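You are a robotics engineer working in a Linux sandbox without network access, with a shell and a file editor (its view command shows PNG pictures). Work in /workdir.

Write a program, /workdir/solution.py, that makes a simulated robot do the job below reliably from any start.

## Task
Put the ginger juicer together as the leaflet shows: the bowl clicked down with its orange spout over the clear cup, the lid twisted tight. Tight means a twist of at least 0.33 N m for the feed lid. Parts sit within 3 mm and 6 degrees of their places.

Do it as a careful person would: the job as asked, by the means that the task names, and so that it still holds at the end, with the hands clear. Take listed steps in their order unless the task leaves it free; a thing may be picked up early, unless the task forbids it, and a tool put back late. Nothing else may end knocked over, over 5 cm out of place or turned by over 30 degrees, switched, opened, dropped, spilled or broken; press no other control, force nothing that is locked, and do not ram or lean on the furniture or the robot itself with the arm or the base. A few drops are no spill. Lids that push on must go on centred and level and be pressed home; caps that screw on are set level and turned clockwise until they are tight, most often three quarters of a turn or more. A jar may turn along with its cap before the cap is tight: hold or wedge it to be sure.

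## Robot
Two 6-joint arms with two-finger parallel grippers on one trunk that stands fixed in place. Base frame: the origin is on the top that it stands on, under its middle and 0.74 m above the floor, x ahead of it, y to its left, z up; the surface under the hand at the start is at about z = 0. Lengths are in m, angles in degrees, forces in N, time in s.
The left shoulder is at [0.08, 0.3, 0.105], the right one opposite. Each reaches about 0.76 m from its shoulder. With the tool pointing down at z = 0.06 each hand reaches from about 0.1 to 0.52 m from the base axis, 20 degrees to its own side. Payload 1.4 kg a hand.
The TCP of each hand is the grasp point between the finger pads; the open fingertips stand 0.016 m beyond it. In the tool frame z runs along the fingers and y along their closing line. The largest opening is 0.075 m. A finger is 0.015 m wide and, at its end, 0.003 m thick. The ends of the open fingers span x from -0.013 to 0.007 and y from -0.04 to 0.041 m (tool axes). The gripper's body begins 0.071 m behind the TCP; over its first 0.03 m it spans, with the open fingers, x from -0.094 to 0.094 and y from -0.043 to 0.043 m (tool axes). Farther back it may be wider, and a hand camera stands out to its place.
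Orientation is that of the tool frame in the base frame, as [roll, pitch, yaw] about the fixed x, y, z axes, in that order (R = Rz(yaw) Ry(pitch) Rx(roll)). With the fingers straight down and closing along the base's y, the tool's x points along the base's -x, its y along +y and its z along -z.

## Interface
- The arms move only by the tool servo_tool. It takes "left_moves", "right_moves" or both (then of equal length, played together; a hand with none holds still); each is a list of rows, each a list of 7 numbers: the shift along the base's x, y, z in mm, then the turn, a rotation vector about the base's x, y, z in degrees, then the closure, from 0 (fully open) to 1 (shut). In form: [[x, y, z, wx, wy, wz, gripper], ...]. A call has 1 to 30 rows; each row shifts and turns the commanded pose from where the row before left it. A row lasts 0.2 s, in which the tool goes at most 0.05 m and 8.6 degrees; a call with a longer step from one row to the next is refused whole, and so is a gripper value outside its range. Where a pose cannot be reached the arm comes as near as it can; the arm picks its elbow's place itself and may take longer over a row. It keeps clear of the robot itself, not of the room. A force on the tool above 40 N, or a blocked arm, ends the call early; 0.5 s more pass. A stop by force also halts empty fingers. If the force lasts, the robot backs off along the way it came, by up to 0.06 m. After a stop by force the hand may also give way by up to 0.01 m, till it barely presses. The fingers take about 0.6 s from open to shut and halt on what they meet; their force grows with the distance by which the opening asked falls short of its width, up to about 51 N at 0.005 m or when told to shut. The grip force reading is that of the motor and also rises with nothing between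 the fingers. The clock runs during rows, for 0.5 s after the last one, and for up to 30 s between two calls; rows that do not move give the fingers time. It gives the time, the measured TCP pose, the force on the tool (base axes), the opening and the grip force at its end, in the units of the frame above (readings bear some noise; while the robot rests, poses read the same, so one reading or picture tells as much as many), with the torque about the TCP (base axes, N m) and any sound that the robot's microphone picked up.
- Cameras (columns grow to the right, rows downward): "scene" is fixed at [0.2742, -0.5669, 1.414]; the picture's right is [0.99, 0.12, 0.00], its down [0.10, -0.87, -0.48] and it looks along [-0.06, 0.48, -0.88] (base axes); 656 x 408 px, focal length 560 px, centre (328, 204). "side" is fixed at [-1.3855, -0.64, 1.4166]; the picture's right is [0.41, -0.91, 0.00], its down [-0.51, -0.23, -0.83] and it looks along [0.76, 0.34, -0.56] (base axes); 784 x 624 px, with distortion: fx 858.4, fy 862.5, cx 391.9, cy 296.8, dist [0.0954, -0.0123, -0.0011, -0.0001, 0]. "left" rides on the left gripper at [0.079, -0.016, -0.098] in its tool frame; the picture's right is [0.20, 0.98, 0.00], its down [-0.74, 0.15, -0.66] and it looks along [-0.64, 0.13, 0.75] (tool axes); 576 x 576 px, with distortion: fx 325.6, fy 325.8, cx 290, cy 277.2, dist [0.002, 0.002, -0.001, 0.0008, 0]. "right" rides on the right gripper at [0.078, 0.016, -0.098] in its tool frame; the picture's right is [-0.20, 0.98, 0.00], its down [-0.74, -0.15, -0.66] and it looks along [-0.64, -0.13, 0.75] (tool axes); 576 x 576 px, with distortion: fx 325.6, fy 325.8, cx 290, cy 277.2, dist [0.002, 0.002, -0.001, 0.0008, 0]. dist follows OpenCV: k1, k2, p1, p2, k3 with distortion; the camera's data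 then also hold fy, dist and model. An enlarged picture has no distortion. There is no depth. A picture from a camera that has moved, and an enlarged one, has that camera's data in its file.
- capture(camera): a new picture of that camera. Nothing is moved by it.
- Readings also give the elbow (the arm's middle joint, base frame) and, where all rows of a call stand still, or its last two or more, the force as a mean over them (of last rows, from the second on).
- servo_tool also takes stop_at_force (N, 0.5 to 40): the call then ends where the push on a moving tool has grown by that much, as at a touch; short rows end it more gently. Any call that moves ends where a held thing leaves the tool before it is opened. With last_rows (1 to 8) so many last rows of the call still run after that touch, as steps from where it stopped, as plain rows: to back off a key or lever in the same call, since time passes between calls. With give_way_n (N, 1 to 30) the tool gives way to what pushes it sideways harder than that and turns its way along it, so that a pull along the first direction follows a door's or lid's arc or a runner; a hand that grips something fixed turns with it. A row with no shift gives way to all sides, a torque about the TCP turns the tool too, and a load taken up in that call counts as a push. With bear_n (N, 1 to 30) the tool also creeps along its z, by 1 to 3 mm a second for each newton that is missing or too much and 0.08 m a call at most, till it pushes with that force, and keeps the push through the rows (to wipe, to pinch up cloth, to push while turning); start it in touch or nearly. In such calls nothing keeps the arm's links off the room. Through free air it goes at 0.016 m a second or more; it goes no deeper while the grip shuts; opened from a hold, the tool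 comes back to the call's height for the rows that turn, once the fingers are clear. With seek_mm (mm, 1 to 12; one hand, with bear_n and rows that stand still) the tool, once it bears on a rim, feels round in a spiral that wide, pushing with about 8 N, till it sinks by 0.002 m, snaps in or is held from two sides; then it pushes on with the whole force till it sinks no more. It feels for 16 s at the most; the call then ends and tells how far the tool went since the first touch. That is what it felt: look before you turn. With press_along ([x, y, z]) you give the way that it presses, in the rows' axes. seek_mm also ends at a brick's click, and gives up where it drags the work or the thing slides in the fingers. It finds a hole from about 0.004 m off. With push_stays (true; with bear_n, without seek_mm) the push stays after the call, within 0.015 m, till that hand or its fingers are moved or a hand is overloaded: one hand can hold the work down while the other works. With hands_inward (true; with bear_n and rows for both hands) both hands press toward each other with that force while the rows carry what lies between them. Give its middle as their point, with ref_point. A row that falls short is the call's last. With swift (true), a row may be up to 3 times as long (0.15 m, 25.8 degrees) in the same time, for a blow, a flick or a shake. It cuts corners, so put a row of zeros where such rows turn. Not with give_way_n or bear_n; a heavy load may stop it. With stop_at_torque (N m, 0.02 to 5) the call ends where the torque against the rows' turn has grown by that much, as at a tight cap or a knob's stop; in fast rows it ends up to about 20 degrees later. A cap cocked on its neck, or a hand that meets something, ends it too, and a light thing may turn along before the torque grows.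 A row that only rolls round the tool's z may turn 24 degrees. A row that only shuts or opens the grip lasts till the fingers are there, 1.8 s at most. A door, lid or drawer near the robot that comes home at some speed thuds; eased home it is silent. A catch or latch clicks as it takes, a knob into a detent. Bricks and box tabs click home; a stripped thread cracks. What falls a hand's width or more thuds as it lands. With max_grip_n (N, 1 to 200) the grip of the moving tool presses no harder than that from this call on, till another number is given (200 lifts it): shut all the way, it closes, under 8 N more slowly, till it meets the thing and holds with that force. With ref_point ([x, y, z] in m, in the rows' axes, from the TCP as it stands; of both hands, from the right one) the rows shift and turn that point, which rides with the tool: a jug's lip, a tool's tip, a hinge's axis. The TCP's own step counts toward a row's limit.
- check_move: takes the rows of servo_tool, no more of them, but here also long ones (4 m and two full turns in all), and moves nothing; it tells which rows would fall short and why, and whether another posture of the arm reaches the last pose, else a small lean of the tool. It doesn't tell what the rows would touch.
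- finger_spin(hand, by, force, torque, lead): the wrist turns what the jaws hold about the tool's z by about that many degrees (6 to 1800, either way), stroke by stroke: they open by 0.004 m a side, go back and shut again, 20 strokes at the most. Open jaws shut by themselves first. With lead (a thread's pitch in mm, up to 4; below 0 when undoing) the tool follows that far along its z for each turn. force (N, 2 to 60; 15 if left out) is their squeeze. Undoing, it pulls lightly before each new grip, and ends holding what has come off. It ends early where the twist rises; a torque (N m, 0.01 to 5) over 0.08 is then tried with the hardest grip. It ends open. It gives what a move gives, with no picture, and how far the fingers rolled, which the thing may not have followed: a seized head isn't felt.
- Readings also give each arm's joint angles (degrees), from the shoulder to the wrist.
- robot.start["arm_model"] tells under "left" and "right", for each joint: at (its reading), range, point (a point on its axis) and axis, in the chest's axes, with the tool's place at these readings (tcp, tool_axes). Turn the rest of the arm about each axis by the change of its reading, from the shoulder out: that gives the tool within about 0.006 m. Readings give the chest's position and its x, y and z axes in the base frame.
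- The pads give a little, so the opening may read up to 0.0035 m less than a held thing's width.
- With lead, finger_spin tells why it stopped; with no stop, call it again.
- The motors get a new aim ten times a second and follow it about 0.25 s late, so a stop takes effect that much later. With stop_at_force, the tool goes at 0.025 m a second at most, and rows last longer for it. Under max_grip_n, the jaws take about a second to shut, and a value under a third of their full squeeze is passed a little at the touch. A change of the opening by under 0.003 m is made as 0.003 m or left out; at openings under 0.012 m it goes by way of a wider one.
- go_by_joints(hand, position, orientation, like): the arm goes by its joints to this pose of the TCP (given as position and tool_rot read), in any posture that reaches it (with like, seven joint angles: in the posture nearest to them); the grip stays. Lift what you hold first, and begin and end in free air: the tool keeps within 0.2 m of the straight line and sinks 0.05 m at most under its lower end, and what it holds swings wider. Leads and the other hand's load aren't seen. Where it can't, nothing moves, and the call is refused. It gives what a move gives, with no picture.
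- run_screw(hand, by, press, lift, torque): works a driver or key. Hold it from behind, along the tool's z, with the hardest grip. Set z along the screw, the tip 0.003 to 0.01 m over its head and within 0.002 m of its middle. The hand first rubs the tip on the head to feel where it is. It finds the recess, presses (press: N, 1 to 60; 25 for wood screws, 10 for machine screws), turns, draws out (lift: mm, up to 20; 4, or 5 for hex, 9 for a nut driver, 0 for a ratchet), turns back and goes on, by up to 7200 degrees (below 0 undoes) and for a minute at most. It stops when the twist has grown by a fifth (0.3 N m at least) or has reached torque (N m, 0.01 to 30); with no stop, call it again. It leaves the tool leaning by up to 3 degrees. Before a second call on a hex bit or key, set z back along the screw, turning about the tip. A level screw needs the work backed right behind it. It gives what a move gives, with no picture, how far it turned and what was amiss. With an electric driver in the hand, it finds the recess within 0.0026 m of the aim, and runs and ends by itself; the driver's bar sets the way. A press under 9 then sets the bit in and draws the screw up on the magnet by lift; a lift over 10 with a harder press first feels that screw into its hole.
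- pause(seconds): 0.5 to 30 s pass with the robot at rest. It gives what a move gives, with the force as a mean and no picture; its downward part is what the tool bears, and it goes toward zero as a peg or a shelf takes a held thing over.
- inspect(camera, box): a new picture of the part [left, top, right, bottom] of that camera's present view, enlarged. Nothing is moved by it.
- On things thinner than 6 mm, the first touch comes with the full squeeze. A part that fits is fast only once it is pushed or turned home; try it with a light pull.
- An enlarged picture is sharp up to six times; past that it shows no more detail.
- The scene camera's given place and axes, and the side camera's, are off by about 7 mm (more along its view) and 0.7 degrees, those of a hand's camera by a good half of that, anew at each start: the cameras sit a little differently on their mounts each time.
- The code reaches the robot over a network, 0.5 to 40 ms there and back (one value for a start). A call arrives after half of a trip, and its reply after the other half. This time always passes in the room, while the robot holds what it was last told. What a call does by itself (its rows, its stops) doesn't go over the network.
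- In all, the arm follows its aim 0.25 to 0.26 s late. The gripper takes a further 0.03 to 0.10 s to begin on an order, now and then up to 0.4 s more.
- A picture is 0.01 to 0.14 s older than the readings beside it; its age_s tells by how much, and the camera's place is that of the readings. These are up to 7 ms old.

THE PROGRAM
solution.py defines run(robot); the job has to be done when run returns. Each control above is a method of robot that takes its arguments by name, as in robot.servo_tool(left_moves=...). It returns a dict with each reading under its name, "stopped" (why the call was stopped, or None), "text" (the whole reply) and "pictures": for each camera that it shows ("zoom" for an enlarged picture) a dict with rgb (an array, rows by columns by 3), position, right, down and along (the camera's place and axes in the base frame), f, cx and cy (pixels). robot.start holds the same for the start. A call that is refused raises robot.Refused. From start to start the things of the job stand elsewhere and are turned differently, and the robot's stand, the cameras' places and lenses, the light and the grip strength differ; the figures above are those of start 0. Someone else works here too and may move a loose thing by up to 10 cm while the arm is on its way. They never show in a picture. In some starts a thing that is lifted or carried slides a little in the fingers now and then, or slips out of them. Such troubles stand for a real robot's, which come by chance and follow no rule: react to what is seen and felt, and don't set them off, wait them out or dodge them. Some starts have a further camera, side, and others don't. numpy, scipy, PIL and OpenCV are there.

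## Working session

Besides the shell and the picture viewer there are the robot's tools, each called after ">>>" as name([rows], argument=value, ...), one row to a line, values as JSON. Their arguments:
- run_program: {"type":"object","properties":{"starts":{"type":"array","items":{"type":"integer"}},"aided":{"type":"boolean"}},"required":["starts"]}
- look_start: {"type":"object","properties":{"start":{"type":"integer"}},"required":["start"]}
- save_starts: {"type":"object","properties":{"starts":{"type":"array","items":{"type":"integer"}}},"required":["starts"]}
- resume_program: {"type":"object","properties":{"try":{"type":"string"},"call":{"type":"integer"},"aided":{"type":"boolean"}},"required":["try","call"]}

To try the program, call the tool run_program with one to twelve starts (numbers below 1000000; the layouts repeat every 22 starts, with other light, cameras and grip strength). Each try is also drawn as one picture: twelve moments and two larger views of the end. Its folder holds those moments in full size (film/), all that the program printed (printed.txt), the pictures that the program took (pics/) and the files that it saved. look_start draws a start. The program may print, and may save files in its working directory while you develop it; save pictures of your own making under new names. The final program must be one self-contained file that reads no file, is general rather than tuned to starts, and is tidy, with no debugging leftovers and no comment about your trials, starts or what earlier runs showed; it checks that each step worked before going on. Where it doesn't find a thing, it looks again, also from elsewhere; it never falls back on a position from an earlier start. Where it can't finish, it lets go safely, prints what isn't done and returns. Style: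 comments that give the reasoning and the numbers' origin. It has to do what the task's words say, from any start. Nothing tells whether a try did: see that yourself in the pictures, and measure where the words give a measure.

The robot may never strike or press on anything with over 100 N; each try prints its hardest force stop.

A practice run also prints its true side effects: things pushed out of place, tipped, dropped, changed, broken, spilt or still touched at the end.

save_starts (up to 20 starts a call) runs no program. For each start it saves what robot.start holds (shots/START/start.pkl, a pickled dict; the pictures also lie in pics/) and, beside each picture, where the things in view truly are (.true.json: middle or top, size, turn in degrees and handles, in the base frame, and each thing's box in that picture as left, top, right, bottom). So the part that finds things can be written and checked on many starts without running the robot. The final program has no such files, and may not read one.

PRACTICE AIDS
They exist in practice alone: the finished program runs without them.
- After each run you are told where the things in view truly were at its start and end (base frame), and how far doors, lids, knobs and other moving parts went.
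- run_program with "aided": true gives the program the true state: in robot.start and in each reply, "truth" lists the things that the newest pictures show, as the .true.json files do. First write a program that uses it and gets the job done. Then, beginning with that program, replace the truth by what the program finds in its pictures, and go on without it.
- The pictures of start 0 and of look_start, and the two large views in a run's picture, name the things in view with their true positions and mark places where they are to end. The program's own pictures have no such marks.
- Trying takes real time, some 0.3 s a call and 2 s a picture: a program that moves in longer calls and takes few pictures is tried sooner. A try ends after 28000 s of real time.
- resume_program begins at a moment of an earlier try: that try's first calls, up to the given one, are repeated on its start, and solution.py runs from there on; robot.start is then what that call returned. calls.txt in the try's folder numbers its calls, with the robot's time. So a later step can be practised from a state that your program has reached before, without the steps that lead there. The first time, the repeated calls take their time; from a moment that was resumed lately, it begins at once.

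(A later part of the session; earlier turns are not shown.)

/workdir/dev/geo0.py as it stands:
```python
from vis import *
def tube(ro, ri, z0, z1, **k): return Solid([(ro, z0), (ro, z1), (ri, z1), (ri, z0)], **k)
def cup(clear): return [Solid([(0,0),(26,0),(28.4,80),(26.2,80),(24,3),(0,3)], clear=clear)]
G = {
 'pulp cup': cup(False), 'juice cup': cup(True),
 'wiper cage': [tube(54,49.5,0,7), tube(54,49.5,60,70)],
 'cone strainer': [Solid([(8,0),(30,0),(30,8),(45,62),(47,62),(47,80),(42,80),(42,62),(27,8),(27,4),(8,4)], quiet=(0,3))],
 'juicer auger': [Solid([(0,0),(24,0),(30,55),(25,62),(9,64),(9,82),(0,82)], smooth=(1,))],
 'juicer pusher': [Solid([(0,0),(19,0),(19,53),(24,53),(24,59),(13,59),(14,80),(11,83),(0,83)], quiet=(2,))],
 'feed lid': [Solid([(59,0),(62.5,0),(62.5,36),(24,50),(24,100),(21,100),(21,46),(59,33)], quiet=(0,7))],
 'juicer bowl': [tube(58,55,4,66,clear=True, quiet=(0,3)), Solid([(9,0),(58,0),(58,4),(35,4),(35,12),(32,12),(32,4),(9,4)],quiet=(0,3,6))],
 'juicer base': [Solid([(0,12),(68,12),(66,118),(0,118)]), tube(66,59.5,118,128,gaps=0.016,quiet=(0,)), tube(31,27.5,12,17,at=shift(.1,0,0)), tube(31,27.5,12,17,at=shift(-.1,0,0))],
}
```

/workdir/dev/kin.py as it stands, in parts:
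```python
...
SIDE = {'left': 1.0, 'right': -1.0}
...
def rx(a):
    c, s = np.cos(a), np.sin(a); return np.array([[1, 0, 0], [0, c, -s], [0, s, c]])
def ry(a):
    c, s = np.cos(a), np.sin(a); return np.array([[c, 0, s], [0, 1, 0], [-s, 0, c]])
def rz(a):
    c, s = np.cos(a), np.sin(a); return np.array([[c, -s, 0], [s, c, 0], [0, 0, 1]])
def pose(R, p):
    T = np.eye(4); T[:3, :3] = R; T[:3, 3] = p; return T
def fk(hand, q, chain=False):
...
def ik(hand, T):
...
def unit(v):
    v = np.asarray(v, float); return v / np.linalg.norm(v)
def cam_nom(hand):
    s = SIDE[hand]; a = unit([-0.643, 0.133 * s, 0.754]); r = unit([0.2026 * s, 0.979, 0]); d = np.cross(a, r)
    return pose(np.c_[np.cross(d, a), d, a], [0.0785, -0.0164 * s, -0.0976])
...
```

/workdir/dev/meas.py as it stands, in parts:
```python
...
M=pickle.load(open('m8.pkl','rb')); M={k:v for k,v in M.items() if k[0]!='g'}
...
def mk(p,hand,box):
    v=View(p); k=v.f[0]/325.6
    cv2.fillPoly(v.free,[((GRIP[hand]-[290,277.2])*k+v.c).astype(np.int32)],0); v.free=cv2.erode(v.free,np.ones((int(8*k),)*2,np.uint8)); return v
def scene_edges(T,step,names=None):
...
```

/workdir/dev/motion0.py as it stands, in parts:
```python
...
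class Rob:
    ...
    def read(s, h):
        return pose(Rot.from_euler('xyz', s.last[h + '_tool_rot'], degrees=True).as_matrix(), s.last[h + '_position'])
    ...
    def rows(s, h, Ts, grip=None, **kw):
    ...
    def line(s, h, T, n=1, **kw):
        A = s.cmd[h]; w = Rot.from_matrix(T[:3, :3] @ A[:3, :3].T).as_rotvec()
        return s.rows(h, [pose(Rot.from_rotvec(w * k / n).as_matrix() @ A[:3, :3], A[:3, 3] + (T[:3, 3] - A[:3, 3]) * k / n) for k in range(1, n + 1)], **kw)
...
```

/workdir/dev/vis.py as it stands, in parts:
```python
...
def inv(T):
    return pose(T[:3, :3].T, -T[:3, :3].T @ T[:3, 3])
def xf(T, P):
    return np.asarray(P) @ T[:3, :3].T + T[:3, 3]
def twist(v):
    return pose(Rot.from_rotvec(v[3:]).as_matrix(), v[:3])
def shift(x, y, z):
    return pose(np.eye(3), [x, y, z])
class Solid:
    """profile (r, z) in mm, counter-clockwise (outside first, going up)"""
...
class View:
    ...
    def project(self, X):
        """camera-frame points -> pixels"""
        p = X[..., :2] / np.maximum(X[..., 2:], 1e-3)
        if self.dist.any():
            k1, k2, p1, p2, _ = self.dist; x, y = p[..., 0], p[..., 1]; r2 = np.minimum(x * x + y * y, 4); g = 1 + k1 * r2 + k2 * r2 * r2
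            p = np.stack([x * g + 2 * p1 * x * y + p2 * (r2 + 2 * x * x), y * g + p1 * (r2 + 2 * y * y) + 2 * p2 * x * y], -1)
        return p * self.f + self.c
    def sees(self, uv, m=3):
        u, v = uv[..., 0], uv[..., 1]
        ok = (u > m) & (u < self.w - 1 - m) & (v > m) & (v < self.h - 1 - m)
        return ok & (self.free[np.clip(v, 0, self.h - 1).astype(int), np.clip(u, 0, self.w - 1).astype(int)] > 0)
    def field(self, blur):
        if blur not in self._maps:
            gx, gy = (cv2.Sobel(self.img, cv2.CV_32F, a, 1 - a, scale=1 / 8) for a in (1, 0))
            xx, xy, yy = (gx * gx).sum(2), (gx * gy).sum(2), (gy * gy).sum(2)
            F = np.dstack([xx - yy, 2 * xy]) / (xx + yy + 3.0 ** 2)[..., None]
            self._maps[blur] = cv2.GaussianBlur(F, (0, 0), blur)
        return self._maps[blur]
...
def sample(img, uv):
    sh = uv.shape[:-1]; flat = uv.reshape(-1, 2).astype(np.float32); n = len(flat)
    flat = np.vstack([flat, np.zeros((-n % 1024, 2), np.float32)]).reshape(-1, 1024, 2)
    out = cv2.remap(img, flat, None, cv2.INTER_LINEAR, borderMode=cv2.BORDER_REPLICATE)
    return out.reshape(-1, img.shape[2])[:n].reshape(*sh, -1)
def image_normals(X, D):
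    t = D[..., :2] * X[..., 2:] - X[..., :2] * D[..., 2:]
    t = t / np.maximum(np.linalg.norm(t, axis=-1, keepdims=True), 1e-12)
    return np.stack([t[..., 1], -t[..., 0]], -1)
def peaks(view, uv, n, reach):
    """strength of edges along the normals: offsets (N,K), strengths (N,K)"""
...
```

```bash
cd /workdir/dev; cat > /tmp/t.py <<'EOF'
import sys; sys.path.insert(0,'/workdir/dev')
import pickle
from kin import *
np.set_printoptions(precision=2,suppress=True,linewidth=200)
D=pickle.load(open('../runs/005_start3/dyn.pkl','rb'))
for i,(tag,h,qc,s) in enumerate(D):
    if h=='left' and tag!='view' and (i%2==0 or tag=='creep'):
        q=np.delete(s[h+'_joint angles'],2)
        if i==0: q0=qc
        print(tag,s['time'],round((qc-q0)[0],2),q-q0,qc-q,s[h+'_wrist_force'],s[h+'_moment'])
for st in (3,9,10):
  D=pickle.load(open(f'../runs/005_start{st}/dyn.pkl','rb'))
  for hand in SIDE:
    E=[];Tq=[];R=[]
    for tag,h,qc,s in D:
        if h!=hand: continue
        q=np.delete(s[h+'_joint angles'],2); T,P,A=fk(h,q,True)
        F=np.array(s.get(h+'_mean force',s[h+'_wrist_force']));Mo=np.array(s[h+'_moment'])
        tau=np.array([a@(np.cross(T[:3,3]-p,F)+Mo) for p,a in zip(P,A)])
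        if tag=='view': E.append(qc-q);Tq.append(tau)
        if tag=='ramp': R.append(qc-q)
    E=np.array(E);Tq=np.array(Tq);R=np.array(R)
    k=-(E*Tq).sum(0)/(E*E).sum(0)
    print(st,hand,'kp',k*57.3,'res',(Tq+k*E).std(0),'|E|',np.abs(E).mean(0),np.abs(E).std(0),'ramp',R[-4:].mean(0),R[20:24].mean(0))
EOF
python3 /tmp/t.py
```

```text
creep 8.4 0.0 [ 0.5   0.55  0.21  0.14 -0.44 -0.26] [-0.5  -0.55 -0.21 -0.14  0.44  0.26] [4.5, 1.6, 5.3] [-0.04, 0.05, -0.09]
creep 9.9 0.0 [ 0.5   0.55  0.21  0.14 -0.44 -0.26] [-0.5  -0.55 -0.21 -0.14  0.44  0.26] [3.7, 0.7, 4.7] [-0.07, 0.1, -0.04]
creep 11.4 0.0 [ 0.5   0.55  0.21  0.14 -0.44 -0.26] [-0.5  -0.55 -0.21 -0.14  0.44  0.26] [3.8, 0.8, 4.7] [-0.05, 0.05, -0.09]
creep 12.9 0.0 [ 0.5   0.55  0.21  0.14 -0.44 -0.26] [-0.5  -0.55 -0.21 -0.14  0.44  0.26] [4.1, 0.5, 5.0] [-0.04, 0.12, -0.08]
ramp 14.2 0.5 [ 0.6   0.55  0.41  0.04 -0.04 -0.16] [-0.1  -0.05  0.09  0.46  0.54  0.66] [2.4, -0.4, 4.1] [-0.01, 0.01, -0.08]
ramp 16.9 1.5 [0.9  0.95 1.01 0.54 0.66 0.64] [0.6  0.55 0.49 0.96 0.84 0.86] [-1.1, 0.1, 1.2] [0.0, -0.09, -0.09]
ramp 19.5 2.5 [2.   1.75 2.01 1.64 1.96 1.94] [0.5  0.75 0.49 0.86 0.54 0.56] [-1.4, 2.1, 3.0] [0.0, -0.08, -0.08]
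ramp 22.1 3.5 [3.2  2.65 3.01 2.64 2.76 3.04] [0.3  0.85 0.49 0.86 0.74 0.46] [-0.2, 1.2, 2.8] [-0.02, -0.07, -0.09]
ramp 24.8 3.5 [3.7  3.25 3.21 3.44 3.46 3.54] [-0.2   0.25  0.29  0.06  0.04 -0.04] [0.4, 0.8, 2.3] [-0.04, 0.01, -0.03]
ramp 27.4 2.5 [3.   3.25 3.11 3.24 2.96 3.24] [-0.5  -0.75 -0.61 -0.74 -0.46 -0.74] [1.1, -1.6, -0.6] [-0.04, 0.09, 0.14]
ramp 30.0 1.5 [1.9  2.45 2.61 2.14 1.96 2.14] [-0.4  -0.95 -1.11 -0.64 -0.46 -0.64] [1.5, -0.9, -4.4] [-0.05, 0.12, 0.11]
ramp 32.7 0.5 [1.   1.45 1.01 1.24 1.26 1.34] [-0.5  -0.95 -0.51 -0.74 -0.76 -0.84] [0.9, -0.1, -1.0] [-0.03, 0.08, 0.1]
ramp 35.3 -0.5 [-0.3   0.55  0.41  0.24 -0.04 -0.16] [-0.2  -1.05 -0.91 -0.74 -0.46 -0.34] [1.6, -2.0, -2.3] [-0.03, 0.07, 0.11]
ramp 37.9 -1.5 [-1.2  -0.75 -0.49 -1.16 -0.84 -1.06] [-0.3  -0.75 -1.01 -0.34 -0.66 -0.44] [2.2, -0.6, -1.3] [-0.05, 0.09, 0.11]
ramp 40.5 -2.5 [-2.1  -1.55 -1.89 -1.36 -1.84 -1.76] [-0.4  -0.95 -0.61 -1.14 -0.66 -0.74] [0.9, -1.9, -4.1] [-0.03, 0.08, 0.11]
ramp 43.2 -3.5 [-3.3  -2.95 -2.39 -2.56 -3.14 -2.86] [-0.2  -0.55 -1.11 -0.94 -0.36 -0.64] [1.4, -1.5, -3.6] [-0.05, 0.09, 0.08]
ramp 45.8 -3.75 [-3.5  -3.55 -2.79 -3.16 -3.34 -3.16] [-0.25 -0.2  -0.96 -0.59 -0.41 -0.59] [0.5, -2.2, -2.6] [-0.05, 0.05, 0.1]
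ramp 48.4 -3.25 [-3.5  -3.55 -2.69 -3.16 -3.34 -3.16] [ 0.25  0.3  -0.56 -0.09  0.09 -0.09] [0.4, -1.6, -0.7] [0.03, 0.05, 0.04]
ramp 51.1 -2.75 [-3.1  -3.55 -2.59 -3.26 -3.24 -3.06] [ 0.35  0.8  -0.16  0.51  0.49  0.31] [-3.1, -0.2, -2.2] [0.05, -0.05, -0.05]
ramp 53.7 -2.25 [-2.4  -2.95 -2.49 -3.06 -2.54 -2.56] [0.15 0.7  0.24 0.81 0.29 0.31] [-0.4, 1.7, 1.7] [0.04, -0.05, -0.08]
ramp 56.3 -1.75 [-1.9  -2.25 -2.39 -2.56 -2.04 -2.26] [0.15 0.5  0.64 0.81 0.29 0.51] [-0.2, 1.3, 3.8] [0.02, -0.05, -0.09]
ramp 59.0 -1.25 [-1.6  -1.85 -2.09 -1.66 -1.74 -1.76] [0.35 0.6  0.84 0.41 0.49 0.51] [-1.0, 1.8, 0.6] [0.07, -0.08, -0.08]
ramp 61.6 -0.75 [-1.3  -0.95 -1.49 -1.36 -1.44 -1.46] [0.55 0.2  0.74 0.61 0.69 0.71] [-2.4, 1.2, -0.3] [0.0, -0.11, -0.08]
ramp 64.2 -0.25 [-0.8  -0.95 -0.59 -1.26 -1.14 -0.86] [0.55 0.7  0.34 1.01 0.89 0.61] [-1.6, 1.5, 2.6] [0.03, -0.05, -0.11]
ramp 67.1 0.25 [-0.1  -0.55 -0.19 -0.66 -0.44 -0.36] [0.35 0.8  0.44 0.91 0.69 0.61] [-1.1, 1.1, 1.7] [0.03, -0.09, -0.13]
ramp 69.7 0.75 [ 0.6  -0.35  0.81 -0.46  0.36  0.24] [ 0.15  1.1  -0.06  1.21  0.39  0.51] [-0.1, 2.1, 3.2] [0.04, -0.06, -0.03]
ramp 72.3 1.25 [1.   0.25 1.11 0.34 0.76 0.74] [0.25 1.   0.14 0.91 0.49 0.51] [-0.6, 2.4, 1.2] [0.03, -0.06, -0.14]
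ramp 75.0 1.75 [1.6  0.95 1.51 0.74 1.26 1.24] [0.15 0.8  0.24 1.01 0.49 0.51] [-1.4, 0.5, 2.0] [-0.03, -0.09, -0.07]
creep 86.8 2.0 [1.9  1.15 1.71 1.14 1.66 1.64] [0.1  0.85 0.29 0.86 0.34 0.36] [-1.9, 1.8, 0.9] [0.01, -0.07, -0.12]
3 left kp [ 60.87  -6.12  86.77  -5.86 -10.1    3.17] res [0.42 0.52 0.63 0.8  0.2  0.16] |E| [0.36 0.64 0.78 0.54 0.86 0.65] [0.2  0.22 0.31 0.26 0.29 0.24] ramp [0.3  0.95 0.22 1.03 0.62 0.59] [-0.33 -0.67 -0.98 -0.92 -0.58 -0.66]
3 right kp [ 40.87  -9.42 119.38 -18.77  -5.39  15.22] res [0.6  0.74 0.88 1.09 0.22 0.19] |E| [0.31 0.67 0.67 0.74 0.86 0.45] [0.16 0.25 0.27 0.37 0.24 0.18] ramp [0.22 0.48 0.42 1.01 0.47 0.26] [-0.63 -0.6  -1.21 -0.84 -0.86 -0.69]
9 left kp [ 28.19 -33.6   97.14 -15.78 -15.36  -2.73] res [0.25 0.37 0.44 0.68 0.25 0.13] |E| [0.46 0.41 0.78 0.86 0.91 0.59] [0.26 0.25 0.26 0.2  0.26 0.31] ramp [0.5  0.7  0.47 1.01 0.67 0.41] [-0.48 -0.7  -0.96 -1.02 -0.83 -0.44]
9 right kp [ 62.04 -33.86 100.45 -73.29  -5.23  -0.57] res [0.67 0.82 1.   1.13 0.16 0.28] |E| [0.3  0.98 1.02 0.85 0.77 0.7 ] [0.17 0.39 0.35 0.29 0.23 0.21] ramp [0.5  0.65 0.59 0.93 0.69 0.86] [-0.33 -0.65 -0.76 -1.19 -0.66 -0.64]
10 left kp [35.19  5.08 81.96  3.32 -9.44  2.55] res [0.48 0.54 0.51 0.74 0.19 0.16] |E| [0.27 0.57 0.82 0.69 0.84 0.5 ] [0.22 0.25 0.31 0.21 0.31 0.27] ramp [0.25 0.58 0.79 0.93 0.47 0.56] [-0.25 -0.67 -1.28 -0.84 -0.78 -0.49]
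10 right kp [ 54.8  -11.01 105.18 -30.69  -5.8    9.69] res [0.62 0.66 0.62 0.94 0.2  0.19] |E| [0.36 0.75 0.73 0.77 0.85 0.68] [0.18 0.18 0.34 0.28 0.21 0.19] ramp [0.45 0.5  0.64 0.68 0.79 0.76] [-0.45 -0.8  -0.78 -0.97 -0.68 -0.81]
```

```bash
cd /workdir/dev; cat > /tmp/t.py <<'EOF'
import sys; sys.path.insert(0,'/workdir/dev')
import pickle, cv2
from kin import *
im=np.full((900,1500,3),255,np.uint8)
for r,(st,hand) in enumerate([(3,'left'),(9,'right'),(10,'left')]):
    D=[d for d in pickle.load(open(f'../runs/005_start{st}/dyn.pkl','rb')) if d[1]==hand and d[0]!='view'][3:]
    qc=np.array([d[2] for d in D]); q=np.array([ik(hand,pose(Rot.from_euler('xyz',d[3][hand+'_tool_rot'],degrees=True).as_matrix(),d[3][hand+'_position'])) for d in D])
    for j in range(6):
        P=np.c_[j*250+125+(qc[:,j]-qc[0,j])*28, r*300+150-(q[:,j]-qc[0,j])*28].astype(int)
        cv2.line(im,(j*250+13,r*300+262),(j*250+237,r*300+38),(200,200,200))
        cv2.polylines(im,[P],False,(255,0,0))
        for p in P: cv2.circle(im,tuple(p),2,(0,0,255),-1)
cv2.imwrite('/tmp/a.png',im)
EOF
python3 /tmp/t.py
```

```text
(no output)
```

View /tmp/a.png

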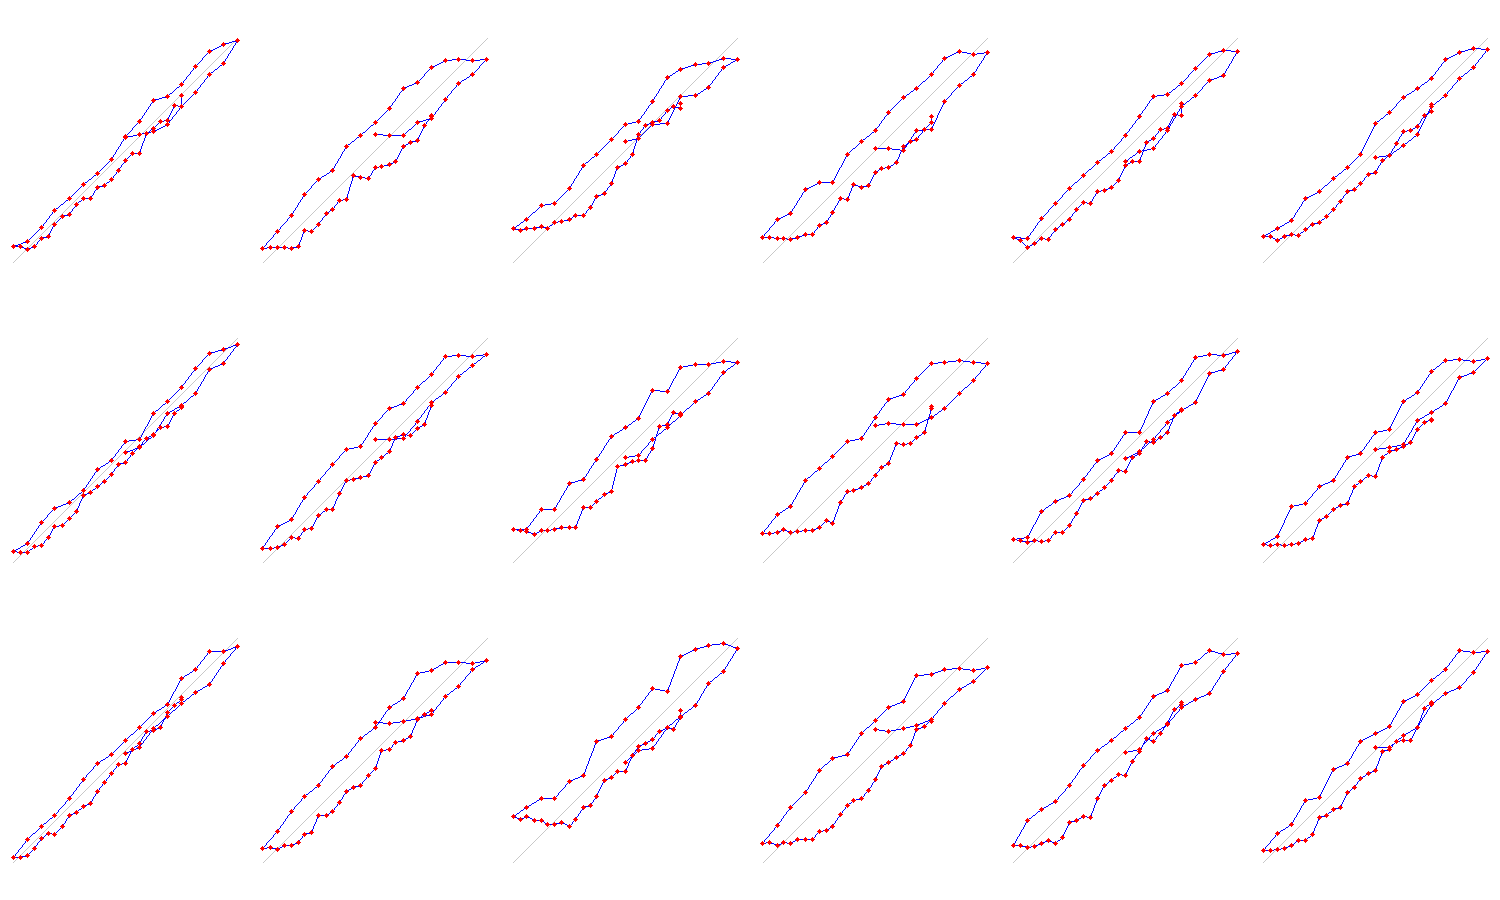

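```bash
cd /workdir/dev; cat > rect.py <<'EOF'
from meas import *
COR,PO2,_=pickle.load(open('ba8.pkl','rb'))
def rect(k,A,x0,x1,y0,y1,s,grid=10):
    xs,ys=np.meshgrid(np.arange(x0,x1,1/s),np.arange(y1,y0,-1/s)); X=xf(A,np.dstack([xs,ys,0*xs])/1000); im=np.zeros(xs.shape+(3,),np.uint8)
    for b,p in M[k]['tiles']:
        v=View(p); uv=v.project(xf(inv(COR[k]@v.read),X)); ok=v.sees(uv,-1)
        im[ok]=sample(v.rgb,uv)[ok][:,::-1]
    im=(255*(im/255.)**0.75).astype(np.uint8)
    for x in range(int(np.ceil(x0/grid))*grid,x1,grid):
        for y in range(int(np.ceil(y0/grid))*grid,y1,grid):
            cv2.circle(im,(round((x-x0)*s),round((y1-y)*s)),1,(255,0,0) if x%50 and y%50 else (0,0,255),-1)
    return im
B=PO2['juicer base']; W=PO2['juicer bowl']
a=rect('right1',B@shift(0,0,.012),-10,160,-90,80,4); b=rect('right5',B@shift(0,0,.1275),-85,85,-85,85,4)
c=rect('left5',W@pose(rx(np.pi/2),[0,0,0]),45,115,-10,50,6); d=rect('left2',W@pose(rx(np.pi/2),[0,0,0]),-115,-45,-10,50,6); e=rect('left5',B@pose(rx(np.pi/2),[0,0,0]),-35,35,105,165,6)
cv2.imwrite('/tmp/a.png',np.vstack([np.hstack([a,b]),np.hstack([c,d,e,np.zeros((360,100,3),np.uint8)])]))
EOF
python3 rect.py
```

```text
(no output)
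```

View /tmp/a.png

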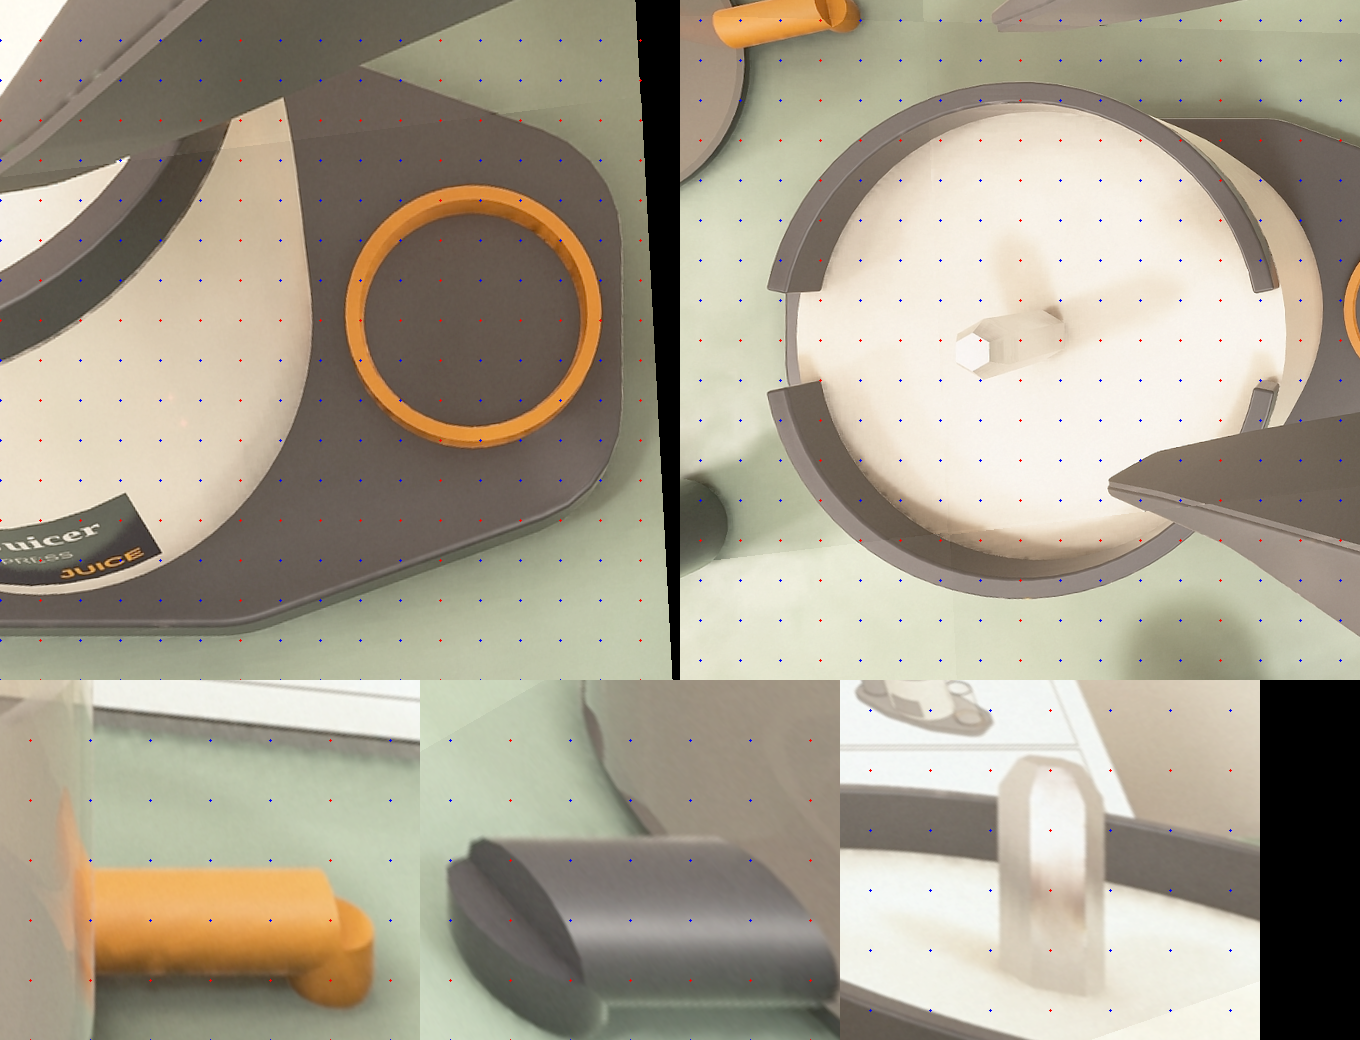

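```bash
cd /workdir/dev
cat > geo.py <<'EOF'
from vis import *
def tube(ro, ri, z0, z1, **k): return Solid([(ro, z0), (ro, z1), (ri, z1), (ri, z0)], **k)
def rod(r, z0, z1, **k): return Solid([(0, z0), (r, z0), (r, z1), (0, z1)], **k)
def cup(clear): return [Solid([(0, 0), (25.8, 0), (28.5, 80), (25.8, 80), (23.5, 2), (0, 2)], clear=clear, quiet=() if clear else (4,))]
class Plate:
    clear = True
    def __init__(self):
        q = np.array([(48, 76), (56, 74.5), (125, 50), (135, 45), (142, 37), (146, 24)]) / 1000
        h = np.vstack([q, q[::-1] * [1, -1]]); self.P = np.vstack([h, -h])
    def edges(self, eye, step):
        out = []
        for a, b in zip(self.P, np.roll(self.P, -1, 0)):
            L = np.linalg.norm(b - a); d = (b - a) / L; n = np.array([-d[1], d[0]]); m = max(1, round(L / step))
            facing = (eye[:2] - a) @ n > 0
            for u in (np.arange(m) + 0.5) / m:
                p = a + u * (b - a) - (0 if facing else 0.0003) * n
                out.append([*p, 0.0003 if facing else 0.0116, *d, 0, *n, 0])
        E = np.array(out); return E[:, :3], E[:, 3:6], E[:, 6:], np.zeros((len(E), 3))
SP = lambda s: pose(ry(s * np.pi / 2), [0, 0, 0.010])
G = {
 'pulp cup': cup(False), 'juice cup': cup(True),
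 'wiper cage': [tube(53.8, 48.9, 0, 8), tube(53.8, 48.9, 60, 70)],
 'cone strainer': [Solid([(9, 0), (30, 0), (30, 10), (45.5, 62), (47, 62), (47, 80), (43, 80), (43, 62), (27, 10), (27, 3), (9, 3)], quiet=(0, 3, 9))],
 'juicer auger': [Solid([(0, 0), (23, 0), (30.4, 54), (26, 61), (9, 63), (9, 82), (0, 82)], smooth=(1,))],
 'juicer pusher': [Solid([(0, 0), (19, 0), (19, 55), (24, 55), (24, 61), (13, 61), (14.4, 80.4), (12, 83), (0, 83)], quiet=(2,))],
 'feed lid': [Solid([(59.5, 0), (62.5, 0), (62.5, 36.5), (24.2, 46.5), (24.2, 100), (21.2, 100), (21.2, 43), (59.5, 33)], quiet=(0, 7))],
 'juicer bowl': [tube(58, 55, 5, 66, clear=True, quiet=(0, 3)), Solid([(9.5, 0), (58, 0), (58, 5), (34.5, 5), (34.5, 11), (31.5, 11), (31.5, 5), (9.5, 5)], quiet=(0, 3, 6)),
                 rod(7.3, 58, 100, at=SP(1), quiet=(1, 2)), rod(7.3, 58, 100, at=SP(-1), quiet=(1, 2))],
 'juicer base': [Solid([(0, 12), (68.2, 12), (64.8, 115), (0, 115)]), tube(64.7, 59.5, 115, 127.5, gaps=0.014, quiet=(0,)),
                 tube(31.5, 28, 12, 16, at=shift(.108, 0, 0), quiet=(0, 3)), tube(31.5, 28, 12, 16, at=shift(-.108, 0, 0), quiet=(0, 3)), Plate()],
}
EOF
cat > cal.py <<'EOF'
import pickle, sys, json, meas, geo
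from meas import *
from scipy.optimize import minimize
meas.G=G=geo.G
def truth(start):
    import glob
    TR={t['name']:t for f in glob.glob(f'../shots/{start}/pics/*.true.json') for t in json.load(open(f))['things']}
    return {n:pose(rz(np.radians(TR[n]['yaw'])),[*TR[n]['centre'][:2],0]) for n in G}
def campose(v):
    X,D,I=scene_edges(v.read,0.006); Xc=xf(inv(v.read),X); Dc=D@v.read[:3,:3]
    def score(p,blur):
        A=twist(np.r_[p[:3]*0.003,p[3:]*0.01]); Y=xf(A,Xc); uv=v.project(Y); n=image_normals(Y,Dc@A[:3,:3].T); F=sample(v.field(blur),uv)
        return -(v.sees(uv)*(F[:,0]*(n[:,0]**2-n[:,1]**2)+F[:,1]*2*n[:,0]*n[:,1])).sum()/len(uv)+1e-4*(p[:3]**2).sum()
    g=np.arange(-14,14.1,1.75); c=sorted([(score(np.array([0,0,0,a,b,d]),4),a,b,d) for a in g for b in g for d in np.arange(-9,9.1,4.5)])
    best=None
    for s0 in c[:3]:
        p=np.r_[0,0,0,s0[1:]]
        for b in (4,2): r=minimize(score,p,args=(b,),method='Powell',options=dict(xtol=.05,ftol=1e-3)); p=r.x
        if best is None or r.fun<best.fun: best=r
    p=best.x; T=v.read@inv(twist(np.r_[p[:3]*0.003,p[3:]*0.01]))
    for reach,sg in [(8,4),(6,3),(6,2),(4,1.5),(3,1),(3,.8),(3,.6),(3,.6)]:
        X,D,I=scene_edges(T,0.003); xc=xf(inv(T),X); uv=v.project(xc); ok=v.sees(uv,5); xc,uv=xc[ok],uv[ok]; n=image_normals(xc,D[ok]@T[:3,:3])
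        off,st=peaks(v,uv,n,reach); w=(st**2/(st**2+4**2))*np.exp(-off**2/(2*sg**2)); b=w.argmax(1); ar=np.arange(len(b)); e=off[ar,b]; w=w[ar,b]
        a=v.f[0]/xc[:,2:]*np.c_[n,-(n*xc[:,:2]).sum(1)/xc[:,2]]; J=-np.c_[a,np.cross(xc,a)]
        H=J.T@(J*w[:,None])/4; T=T@twist(np.linalg.solve(H+np.eye(6)*100,J.T@(w*e)/4))
    return T,H,w.mean()
if __name__=='__main__':
    out=[]
    for start in (3,9,10):
        meas.PO=truth(start)
        for tag,cam,box,r,st in pickle.load(open(f'../runs/005_start{start}/log.pkl','rb')):
            v=mk(r['pictures'][cam],cam,None); T,H,qual=campose(v)
            q=np.delete(st[cam+'_joint angles'],2); out.append((start,cam,q,v.read,T,H,qual))
            if start==3 and cam=='left': print(start,cam,round(qual,2),q,ik(cam,T@inv(cam_nom(cam)))-q, np.sqrt(np.diag(np.linalg.inv(H)))*[1e3,1e3,1e3,57,57,57])
    pickle.dump(out,open('cal.pkl','wb')); print([round(o[-1],2) for o in out])
EOF
time python3 cal.py | sed 's/np.float64//g'
```

```text
3 left 0.59 [ 51.5 -30.7 104.7  73.3  99.4 -76.7] [-2.13  0.99 -1.11  3.63  0.97 -2.03] [0.68 0.6  0.29 0.09 0.09 0.08]
3 left 0.52 [ 29.1 -19.2 104.   69.9  74.  -68.6] [-1.27  2.15 -2.59  4.75  1.64 -1.68] [0.63 0.36 0.26 0.06 0.1  0.08]
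3 left 0.5 [ 27.6 -10.6  94.9  73.1  73.5 105.4] [-0.82  2.57 -3.56  5.48  1.67 -1.37] [0.55 0.6  0.25 0.1  0.09 0.06]
3 left 0.48 [ 23.5 -10.7  94.9  73.2  69.8 104.2] [-0.67  2.83 -3.71  5.51  1.73 -1.22] [0.69 0.64 0.26 0.1  0.11 0.07]
3 left 0.54 [ 72.  -17.7  94.8  81.3 114.3  12.3] [-1.48  0.59 -0.92  3.83  1.9  -1.86] [0.58 0.44 0.29 0.08 0.08 0.05]
3 left 0.55 [ 68.3 -18.1 108.6  65.5 115.4 -94. ] [-1.21  0.52 -0.93  3.37  1.58 -2.1 ] [0.44 0.56 0.31 0.1  0.06 0.06]
3 left 0.53 [ 14.9 -10.2  91.3  81.3  59.9  54.7] [-0.44  2.97 -4.08  5.74  2.19 -1.22] [0.46 0.5  0.24 0.08 0.07 0.04]
3 left 0.47 [10.1  5.  91.4 80.1 53.3 69.7] [-0.38  3.55 -5.33  6.5   2.14 -1.12] [0.48 0.45 0.24 0.08 0.08 0.05]
3 left 0.55 [ -3.8   4.2 100.6  81.2  39.5  87.5] [ 0.01  4.07 -5.21  5.93  2.15 -1.11] [0.48 0.49 0.38 0.09 0.09 0.06]
3 left 0.53 [ 29.2 -21.4  94.8  81.3  74.8  -3. ] [-1.67  1.97 -2.35  4.74  1.63 -1.68] [0.54 0.6  0.32 0.1  0.07 0.05]
3 left 0.55 [  78.2   -5.9  106.9   69.5  129.8 -107.3] [-1.22  0.43 -0.68  3.02  2.08 -2.  ] [0.33 0.38 0.18 0.07 0.05 0.03]
3 left 0.54 [ 48.  -15.   97.5  71.   93.9   8.9] [-0.94  1.63 -2.    4.53  1.88 -1.53] [0.45 0.42 0.26 0.08 0.07 0.04]
3 left 0.57 [-15.2 -14.3 114.2  80.   33.3  80.5] [ 0.06  3.39 -3.5   4.77  1.92 -1.03] [0.57 0.49 0.48 0.08 0.08 0.05]
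3 left 0.58 [ 35.2 -30.1 103.3  74.2  84.2 -81.6] [-2.23  1.53 -1.54  3.97  0.86 -1.93] [0.72 0.57 0.29 0.08 0.1  0.09]
3 left 0.33 [ 15.   -7.8 101.1  69.2  59.9  94.3] [-0.01  0.23 -1.76  4.32  2.25 -0.95] [0.65 0.81 0.33 0.14 0.11 0.08]
3 left 0.6 [  0.4 -14.8 107.3  74.7  45.3  21.4] [-0.29  3.06 -3.45  5.21  2.19 -0.98] [0.37 0.45 0.25 0.08 0.06 0.05]
3 left 0.62 [15.3 -9.5 99.4 72.8 58.  37.1] [-0.95  2.96 -3.93  5.82  2.06 -1.27] [0.33 0.44 0.23 0.08 0.06 0.04]
3 left 0.53 [ 37.  -28.6 110.3  63.7  81.5  11.8] [-1.91  1.72 -1.84  4.49  1.31 -1.73] [0.44 0.44 0.28 0.08 0.06 0.04]
[(0.59), (0.52), (0.5), (0.48), (0.54), (0.55), (0.53), (0.47), (0.55), (0.53), (0.55), (0.54), (0.57), (0.58), (0.33), (0.6), (0.62), (0.53), (0.59), (0.53), (0.53), (0.53), (0.52), (0.53), (0.54), (0.5), (0.52), (0.57), (0.51), (0.54), (0.58), (0.57), (0.5), (0.58), (0.56), (0.58), (0.49), (0.63), (0.57), (0.62), (0.59), (0.53), (0.52), (0.56), (0.55), (0.6), (0.56), (0.53), (0.59), (0.54), (0.56), (0.59), (0.55), (0.59), (0.52), (0.57), (0.53), (0.54), (0.54), (0.58), (0.52), (0.61), (0.51), (0.48), (0.53), (0.61), (0.54), (0.58), (0.61), (0.61), (0.54), (0.56), (0.54), (0.53), (0.6), (0.6), (0.53), (0.56), (0.53), (0.53), (0.63), (0.53), (0.59), (0.57), (0.62), (0.53), (0.56), (0.57), (0.57), (0.57), (0.55), (0.51), (0.5), (0.51), (0.5), (0.51), (0.53), (0.53), (0.55), (0.55), (0.49), (0.54), (0.54), (0.59), (0.51), (0.54), (0.53), (0.54)]
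real	1m15.658s
user	1m15.363s
sys	0m0.430s
```

```bash
cd /workdir/dev; cat > cal2.py <<'EOF'
import pickle
from vis import *
from scipy.optimize import least_squares
np.set_printoptions(precision=2, suppress=True, linewidth=220)
O=pickle.load(open('cal.pkl','rb'))
def log6(T): return np.r_[T[:3,3],Rot.from_matrix(T[:3,:3]).as_rotvec()]
def grav(h,q):
    T,P,A=fk(h,q,True)
    ms=[((P[1]+P[2])/2,1.47,2),((P[2]+P[3])/2,0.98,3),((P[3]+P[4])/2,0.47,4),(P[4],0.4,5),(xf(T,[-0.04,0,-0.09]),0.7,6)]
    return np.array([sum(A[j]@np.cross(c-P[j],[0,0,-9.81*m]) for c,m,k in ms if k>j) for j in range(6)])
def model(p,h,q,read,tau,use):
    dq=p[:6].copy()
    if 'g' in use: dq+=p[12:18]*tau
    if 'b' in use: dq+=p[18:24]*np.tanh(tau/0.05)
    if 's' in use: dq+=p[24:30]*np.radians(q-[20,-10,100,70,90,0])
    if 'w' in use: dq+=p[24:30]*np.sin(np.radians(q))+p[30:36]*np.cos(np.radians(q))
    T=fk(h,q+dq)@cam_nom(h)@twist(p[6:12]*[1e-3,1e-3,1e-3,.01745,.01745,.01745])
    if 't' in use: T=shift(.06,.3*SIDE[h],0)@twist(p[36:42]*[1e-3,1e-3,1e-3,.01745,.01745,.01745])@shift(-.06,-.3*SIDE[h],0)@T
    return T
for use in ('','g','gb','gbs','gbw','gbt'):
  print('---',use)
  for start in (3,9,10):
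    for h in SIDE:
        D=[(o[2],o[3],o[4],grav(h,o[2])) for o in O if o[0]==start and o[1]==h and o[-1]>0.45]
        def res(p,raw=False):
            r=np.array([log6(inv(T)@model(p,h,q,rd,tau,use))*[1e3,1e3,1e3,57.3,57.3,57.3] for q,rd,T,tau in D])
            return r if raw else np.r_[(r/[1,1,1,.2,.2,.2]).ravel(),p/np.r_[[3]*6,[4]*3,[.5]*3,[.5]*6,[1]*6,[2]*12,[3]*3,[1]*3]]
        s=least_squares(res,np.zeros(42)); p=s.x
        print(start,h[0],'rms',res(p,True).std(0),*(['off',p[:6],'cam',p[6:12]] if use in('gb','') else []),*(['g',p[12:18]] if use in ('g','gb') else []),*(['b',p[18:24]] if use=='gb' else []),p[24:30] if 's' in use else '',p[36:42] if 't' in use else '')
print(np.array([d[3] for d in D]).mean(0),np.array([d[3] for d in D]).std(0))
EOF
time python3 cal2.py
```

```text
--- 
3 l rms [2.97 2.22 1.2  0.29 0.27 0.28] off [-0.85  2.14 -2.67  4.77  1.73 -1.01] cam [-1.2  -1.77 -0.6  -0.12  0.32  0.38]  
3 r rms [1.25 1.57 0.95 0.13 0.12 0.13] off [-0.62  0.79 -0.69  2.21 -0.09 -2.8 ] cam [ 0.08  2.9  -3.2   0.25 -0.08 -0.18]  
9 l rms [0.76 0.53 0.53 0.24 0.15 0.18] off [-0.74  0.19  0.15  0.85 -1.04 -1.98] cam [ 1.87 -3.51 13.64  0.26 -0.17 -0.17]  
9 r rms [0.86 1.07 1.58 0.17 0.22 0.21] off [ 0.25 -0.26  1.12 -0.65  0.19  0.03] cam [-0.16  0.39  1.03  0.04 -0.09 -0.07]  
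10 l rms [3.04 1.87 2.22 0.36 0.46 0.28] off [ 1.   -2.39  2.97 -3.66  0.1   5.39] cam [  0.52   3.92 -11.18   0.39  -0.18  -0.37]  
10 r rms [1.67 1.56 2.   0.32 0.37 0.36] off [ 1.03  0.02  0.6  -0.65  1.64 -1.4 ] cam [ 4.29  4.5   1.34 -0.38 -0.05 -0.27]  
--- g
3 l rms [2.99 2.19 1.16 0.3  0.25 0.28] g [-0.   -0.02 -0.19 -0.06  0.09  0.05]  
3 r rms [1.14 1.48 0.95 0.14 0.12 0.14] g [0.   0.02 0.43 0.01 0.06 0.09]  
9 l rms [0.72 0.51 0.46 0.13 0.14 0.16] g [ 0.   -0.02  0.09  0.14 -1.09 -0.03]  
9 r rms [0.85 1.05 1.57 0.17 0.21 0.2 ] g [-0.    0.02 -0.    0.34  0.12  0.11]  
10 l rms [3.03 1.85 2.08 0.36 0.43 0.3 ] g [-0.    0.03  0.41  0.53  0.16 -0.  ]  
10 r rms [1.62 1.56 2.01 0.29 0.38 0.36] g [ 0.    0.03  0.42 -0.1  -0.19  0.09]  
--- gb
3 l rms [2.99 2.18 1.15 0.3  0.26 0.28] off [-0.87  1.99 -1.65  4.85  1.72 -1.03] cam [-1.26 -1.83 -0.61 -0.12  0.32  0.38] g [-0.   -0.02 -0.16 -0.02  0.29  0.  ] b [ 0.    0.22 -0.18 -0.06 -0.08  0.2 ]  
3 r rms [1.15 1.45 0.96 0.13 0.12 0.13] off [-0.61  0.67 -2.76  2.07 -0.09 -2.78] cam [ 0.07  2.72 -3.09  0.27 -0.08 -0.17] g [-0.    0.02  0.42 -0.03 -0.04  0.  ] b [-0.    0.07 -0.31  0.24  0.03  0.34]  
9 l rms [0.71 0.52 0.45 0.13 0.15 0.16] off [-0.72  0.22 -0.25  0.7  -1.   -2.  ] cam [ 1.85 -3.35 13.62  0.12 -0.17 -0.18] g [-0.   -0.02  0.1   0.16 -1.07 -0.  ] b [ 0.   -0.01 -0.03 -0.02 -0.01 -0.16]  
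9 r rms [0.85 1.06 1.58 0.16 0.21 0.18] off [ 0.24 -0.32  0.85 -0.63  0.19  0.03] cam [-0.17  0.21  1.18  0.05 -0.08 -0.06] g [-0.    0.02  0.01  0.24 -0.13  0.  ] b [-0.   -0.04  0.09 -0.07  0.08  0.35]  
10 l rms [2.98 1.83 2.03 0.35 0.41 0.32] off [ 1.06 -2.22  1.37 -4.08  0.08  5.49] cam [  0.76   4.03 -11.2    0.41  -0.15  -0.35] g [-0.    0.03  0.27  0.21 -0.55  0.  ] b [-0.   -0.25  0.15  0.35  0.26  0.11]  
10 r rms [1.63 1.57 2.02 0.3  0.38 0.34] off [ 1.04 -0.08 -1.47 -0.44  1.64 -1.38] cam [ 4.28  4.34  1.44 -0.38 -0.05 -0.27] g [-0.    0.03  0.4  -0.13 -0.48  0.  ] b [-0.   -0.01 -0.16 -0.06  0.09  0.35]  
--- gbs
3 l rms [2.68 2.21 0.99 0.28 0.25 0.27] [-0.22  2.35  1.84  1.21 -0.03 -0.15] 
3 r rms [1.05 1.29 0.88 0.14 0.11 0.12] [-0.18  1.17  1.14  0.98  0.06 -0.06] 
9 l rms [0.66 0.5  0.4  0.1  0.13 0.15] [ 0.1  -0.09  0.66  0.28  1.01 -0.05] 
9 r rms [0.83 1.04 1.57 0.16 0.2  0.18] [-0.08 -0.67  0.29 -0.24  0.12 -0.05] 
10 l rms [2.8  1.65 1.97 0.34 0.44 0.33] [ 0.45 -2.21 -1.   -0.65  0.39 -0.06] 
10 r rms [1.63 1.5  1.96 0.3  0.35 0.31] [-0.19 -1.67  1.01 -0.09  0.36 -0.16] 
--- gbw
3 l rms [2.56 1.99 1.03 0.22 0.25 0.28]  
3 r rms [1.02 1.26 0.9  0.15 0.1  0.12]  
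9 l rms [0.66 0.5  0.38 0.1  0.13 0.14]  
9 r rms [0.8  1.   1.39 0.16 0.2  0.17]  
10 l rms [2.3  1.25 1.65 0.33 0.33 0.42]  
10 r rms [1.47 1.4  1.73 0.27 0.33 0.34]  
--- gbt
3 l rms [0.63 0.64 0.62 0.08 0.15 0.18]  [13.07  1.83 -3.23  0.1  -0.58 -0.06]
3 r rms [0.42 0.58 0.4  0.06 0.1  0.1 ]  [ 7.4  -2.26  0.54 -0.52 -0.52 -0.01]
9 l rms [0.51 0.41 0.34 0.09 0.13 0.14]  [ 5.58  1.04 -1.73  0.17 -0.65  0.04]
9 r rms [0.45 0.64 0.45 0.06 0.1  0.11]  [ 1.54 -2.41 -0.99 -0.65 -0.61 -0.01]
10 l rms [0.64 0.6  0.5  0.08 0.15 0.16]  [-9.4   3.6  -0.87  0.37 -0.44  0.02]
10 r rms [0.42 0.53 0.37 0.08 0.09 0.11]  [ 0.59  0.08 -0.65 -0.54 -0.82  0.01]
[ 0.    4.59  5.4   0.58 -0.02 -0.  ] [0.   1.68 0.23 0.23 0.22 0.01]
real	0m33.821s
user	0m57.737s
sys	0m0.040s
```

```bash
cd /workdir/dev; cat > cal3.py <<'EOF'
import pickle, kin
from vis import *
from scipy.optimize import least_squares
np.set_printoptions(precision=2, suppress=True, linewidth=220)
O=pickle.load(open('cal.pkl','rb'))
def log6(T): return np.r_[T[:3,3],Rot.from_matrix(T[:3,:3]).as_rotvec()]
U=np.array([1e-3,1e-3,1e-3,.01745,.01745,.01745])
def model(p,h,q,use):
    dq=p[:6].copy()
    T,P,A=fk(h,q+dq,True)
    if 'l' in use:
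        T[:3,3]+=1e-3*(p[18]*unit(P[2]-P[1])+p[19]*unit(P[3]-P[2])+p[20]*unit(P[4]-P[3])+p[21]*unit(P[1]-P[0])+p[22]*A[1])
    if 'w' in use: T[:3,3]+=p[18:21]*1e-3
    T=T@cam_nom(h)@twist(p[6:12]*U)
    B=p[12:18]*U*(np.r_[[1.0*('t' in use)]*3,[1.0*('r' in use)]*3])
    return shift(.06,.3*SIDE[h],0)@twist(B)@shift(-.06,-.3*SIDE[h],0)@T
for use in ('t','tr','lr','ltr'):
  print('---',use)
  for start in (3,9,10):
    for h in SIDE:
        D=[(o[2],o[4]) for o in O if o[0]==start and o[1]==h and o[-1]>0.45]
        def res(p,raw=False):
            r=np.array([log6(inv(T)@model(p,h,q,use))/U for q,T in D])
            return r if raw else np.r_[(r/[.6,.6,.6,.12,.12,.12]).ravel(),p/np.r_[[3]*6,[7]*3,[.5]*3,[8]*3,[1]*3,[4]*5]]
        s=least_squares(res,np.zeros(23)); p=s.x
        print(start,h[0],'rms',res(p,True).std(0),*(['off',p[:6],'cam',p[6:12],'B',p[12:18]] if use=='tr' else [p[18:]] if use=='ltr' else []))
EOF
time python3 cal3.py
```

```text
--- t
3 l rms [0.7  0.81 0.94 0.1  0.16 0.19]
3 r rms [0.66 1.2  1.01 0.1  0.12 0.16]
9 l rms [0.67 0.54 0.55 0.24 0.15 0.18]
9 r rms [0.93 1.07 1.25 0.13 0.14 0.15]
10 l rms [0.75 0.74 0.7  0.12 0.17 0.16]
10 r rms [0.79 1.26 1.24 0.15 0.12 0.17]
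--- tr
3 l rms [0.47 0.59 0.42 0.07 0.16 0.2 ] off [ 0.54  0.22 -1.13  5.07  1.68  0.4 ] cam [-0.33  5.34 -6.8  -0.02  0.19  0.15] B [16.21  0.44 -7.8   0.38 -0.5  -0.06]
3 r rms [0.45 0.54 0.36 0.07 0.1  0.11] off [-0.05  0.13 -0.04  2.14 -0.55 -1.96] cam [-0.12  5.23 -6.39  0.21 -0.06 -0.12] B [ 9.3  -1.61 -2.51 -0.58 -0.61 -0.01]
9 l rms [0.51 0.4  0.36 0.1  0.13 0.14] off [-0.34  0.25 -0.09  1.59 -1.35 -1.41] cam [ 2.19 -2.55 12.89  0.09 -0.16 -0.12] B [ 6.7   1.57 -3.64  0.21 -0.82  0.04]
9 r rms [0.42 0.67 0.45 0.08 0.1  0.13] off [-0.1  -0.25  0.57 -0.37 -0.65  0.21] cam [-0.32  0.8   1.05  0.05 -0.14 -0.11] B [ 1.88 -2.64 -0.98 -0.69 -0.64 -0.01]
10 l rms [0.57 0.64 0.42 0.07 0.15 0.16] off [-0.2  -0.11 -0.47 -2.51 -0.79  4.68] cam [ 0.84 -2.26 -5.36  0.31  0.06 -0.13] B [-12.48   5.48  -0.75   0.54  -0.13   0.02]
10 r rms [0.47 0.56 0.33 0.08 0.1  0.14] off [ 0.14  0.03  0.19 -0.2   0.53 -1.67] cam [ 4.09  5.13  0.69 -0.33 -0.19 -0.28] B [ 1.55  0.79 -2.64 -0.53 -0.87  0.02]
--- lr
3 l rms [1.37 1.52 1.35 0.14 0.14 0.19]
3 r rms [1.09 1.16 0.83 0.1  0.11 0.14]
9 l rms [0.68 0.52 0.39 0.13 0.13 0.15]
9 r rms [0.58 0.68 0.45 0.08 0.1  0.13]
10 l rms [0.81 0.74 0.68 0.09 0.16 0.17]
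10 r rms [0.39 0.54 0.36 0.08 0.1  0.14]
--- ltr
3 l rms [0.46 0.58 0.44 0.07 0.16 0.2 ] [ 1.72  1.83  0.79  1.22 -0.75]
3 r rms [0.42 0.52 0.34 0.07 0.1  0.11] [-0.52  1.12 -2.01 -1.28 -0.36]
9 l rms [0.5  0.39 0.38 0.1  0.13 0.14] [-0.07 -0.88  0.41 -0.33  0.32]
9 r rms [0.4  0.62 0.43 0.08 0.1  0.13] [ 0.98  0.37 -0.08 -1.31 -0.78]
10 l rms [0.57 0.65 0.36 0.07 0.15 0.16] [-0.71  0.69  0.33 -1.31 -0.12]
10 r rms [0.41 0.52 0.36 0.08 0.1  0.14] [ 0.04  1.24 -2.07 -0.99 -0.21]
real	0m16.514s
user	0m16.635s
sys	0m0.044s
```

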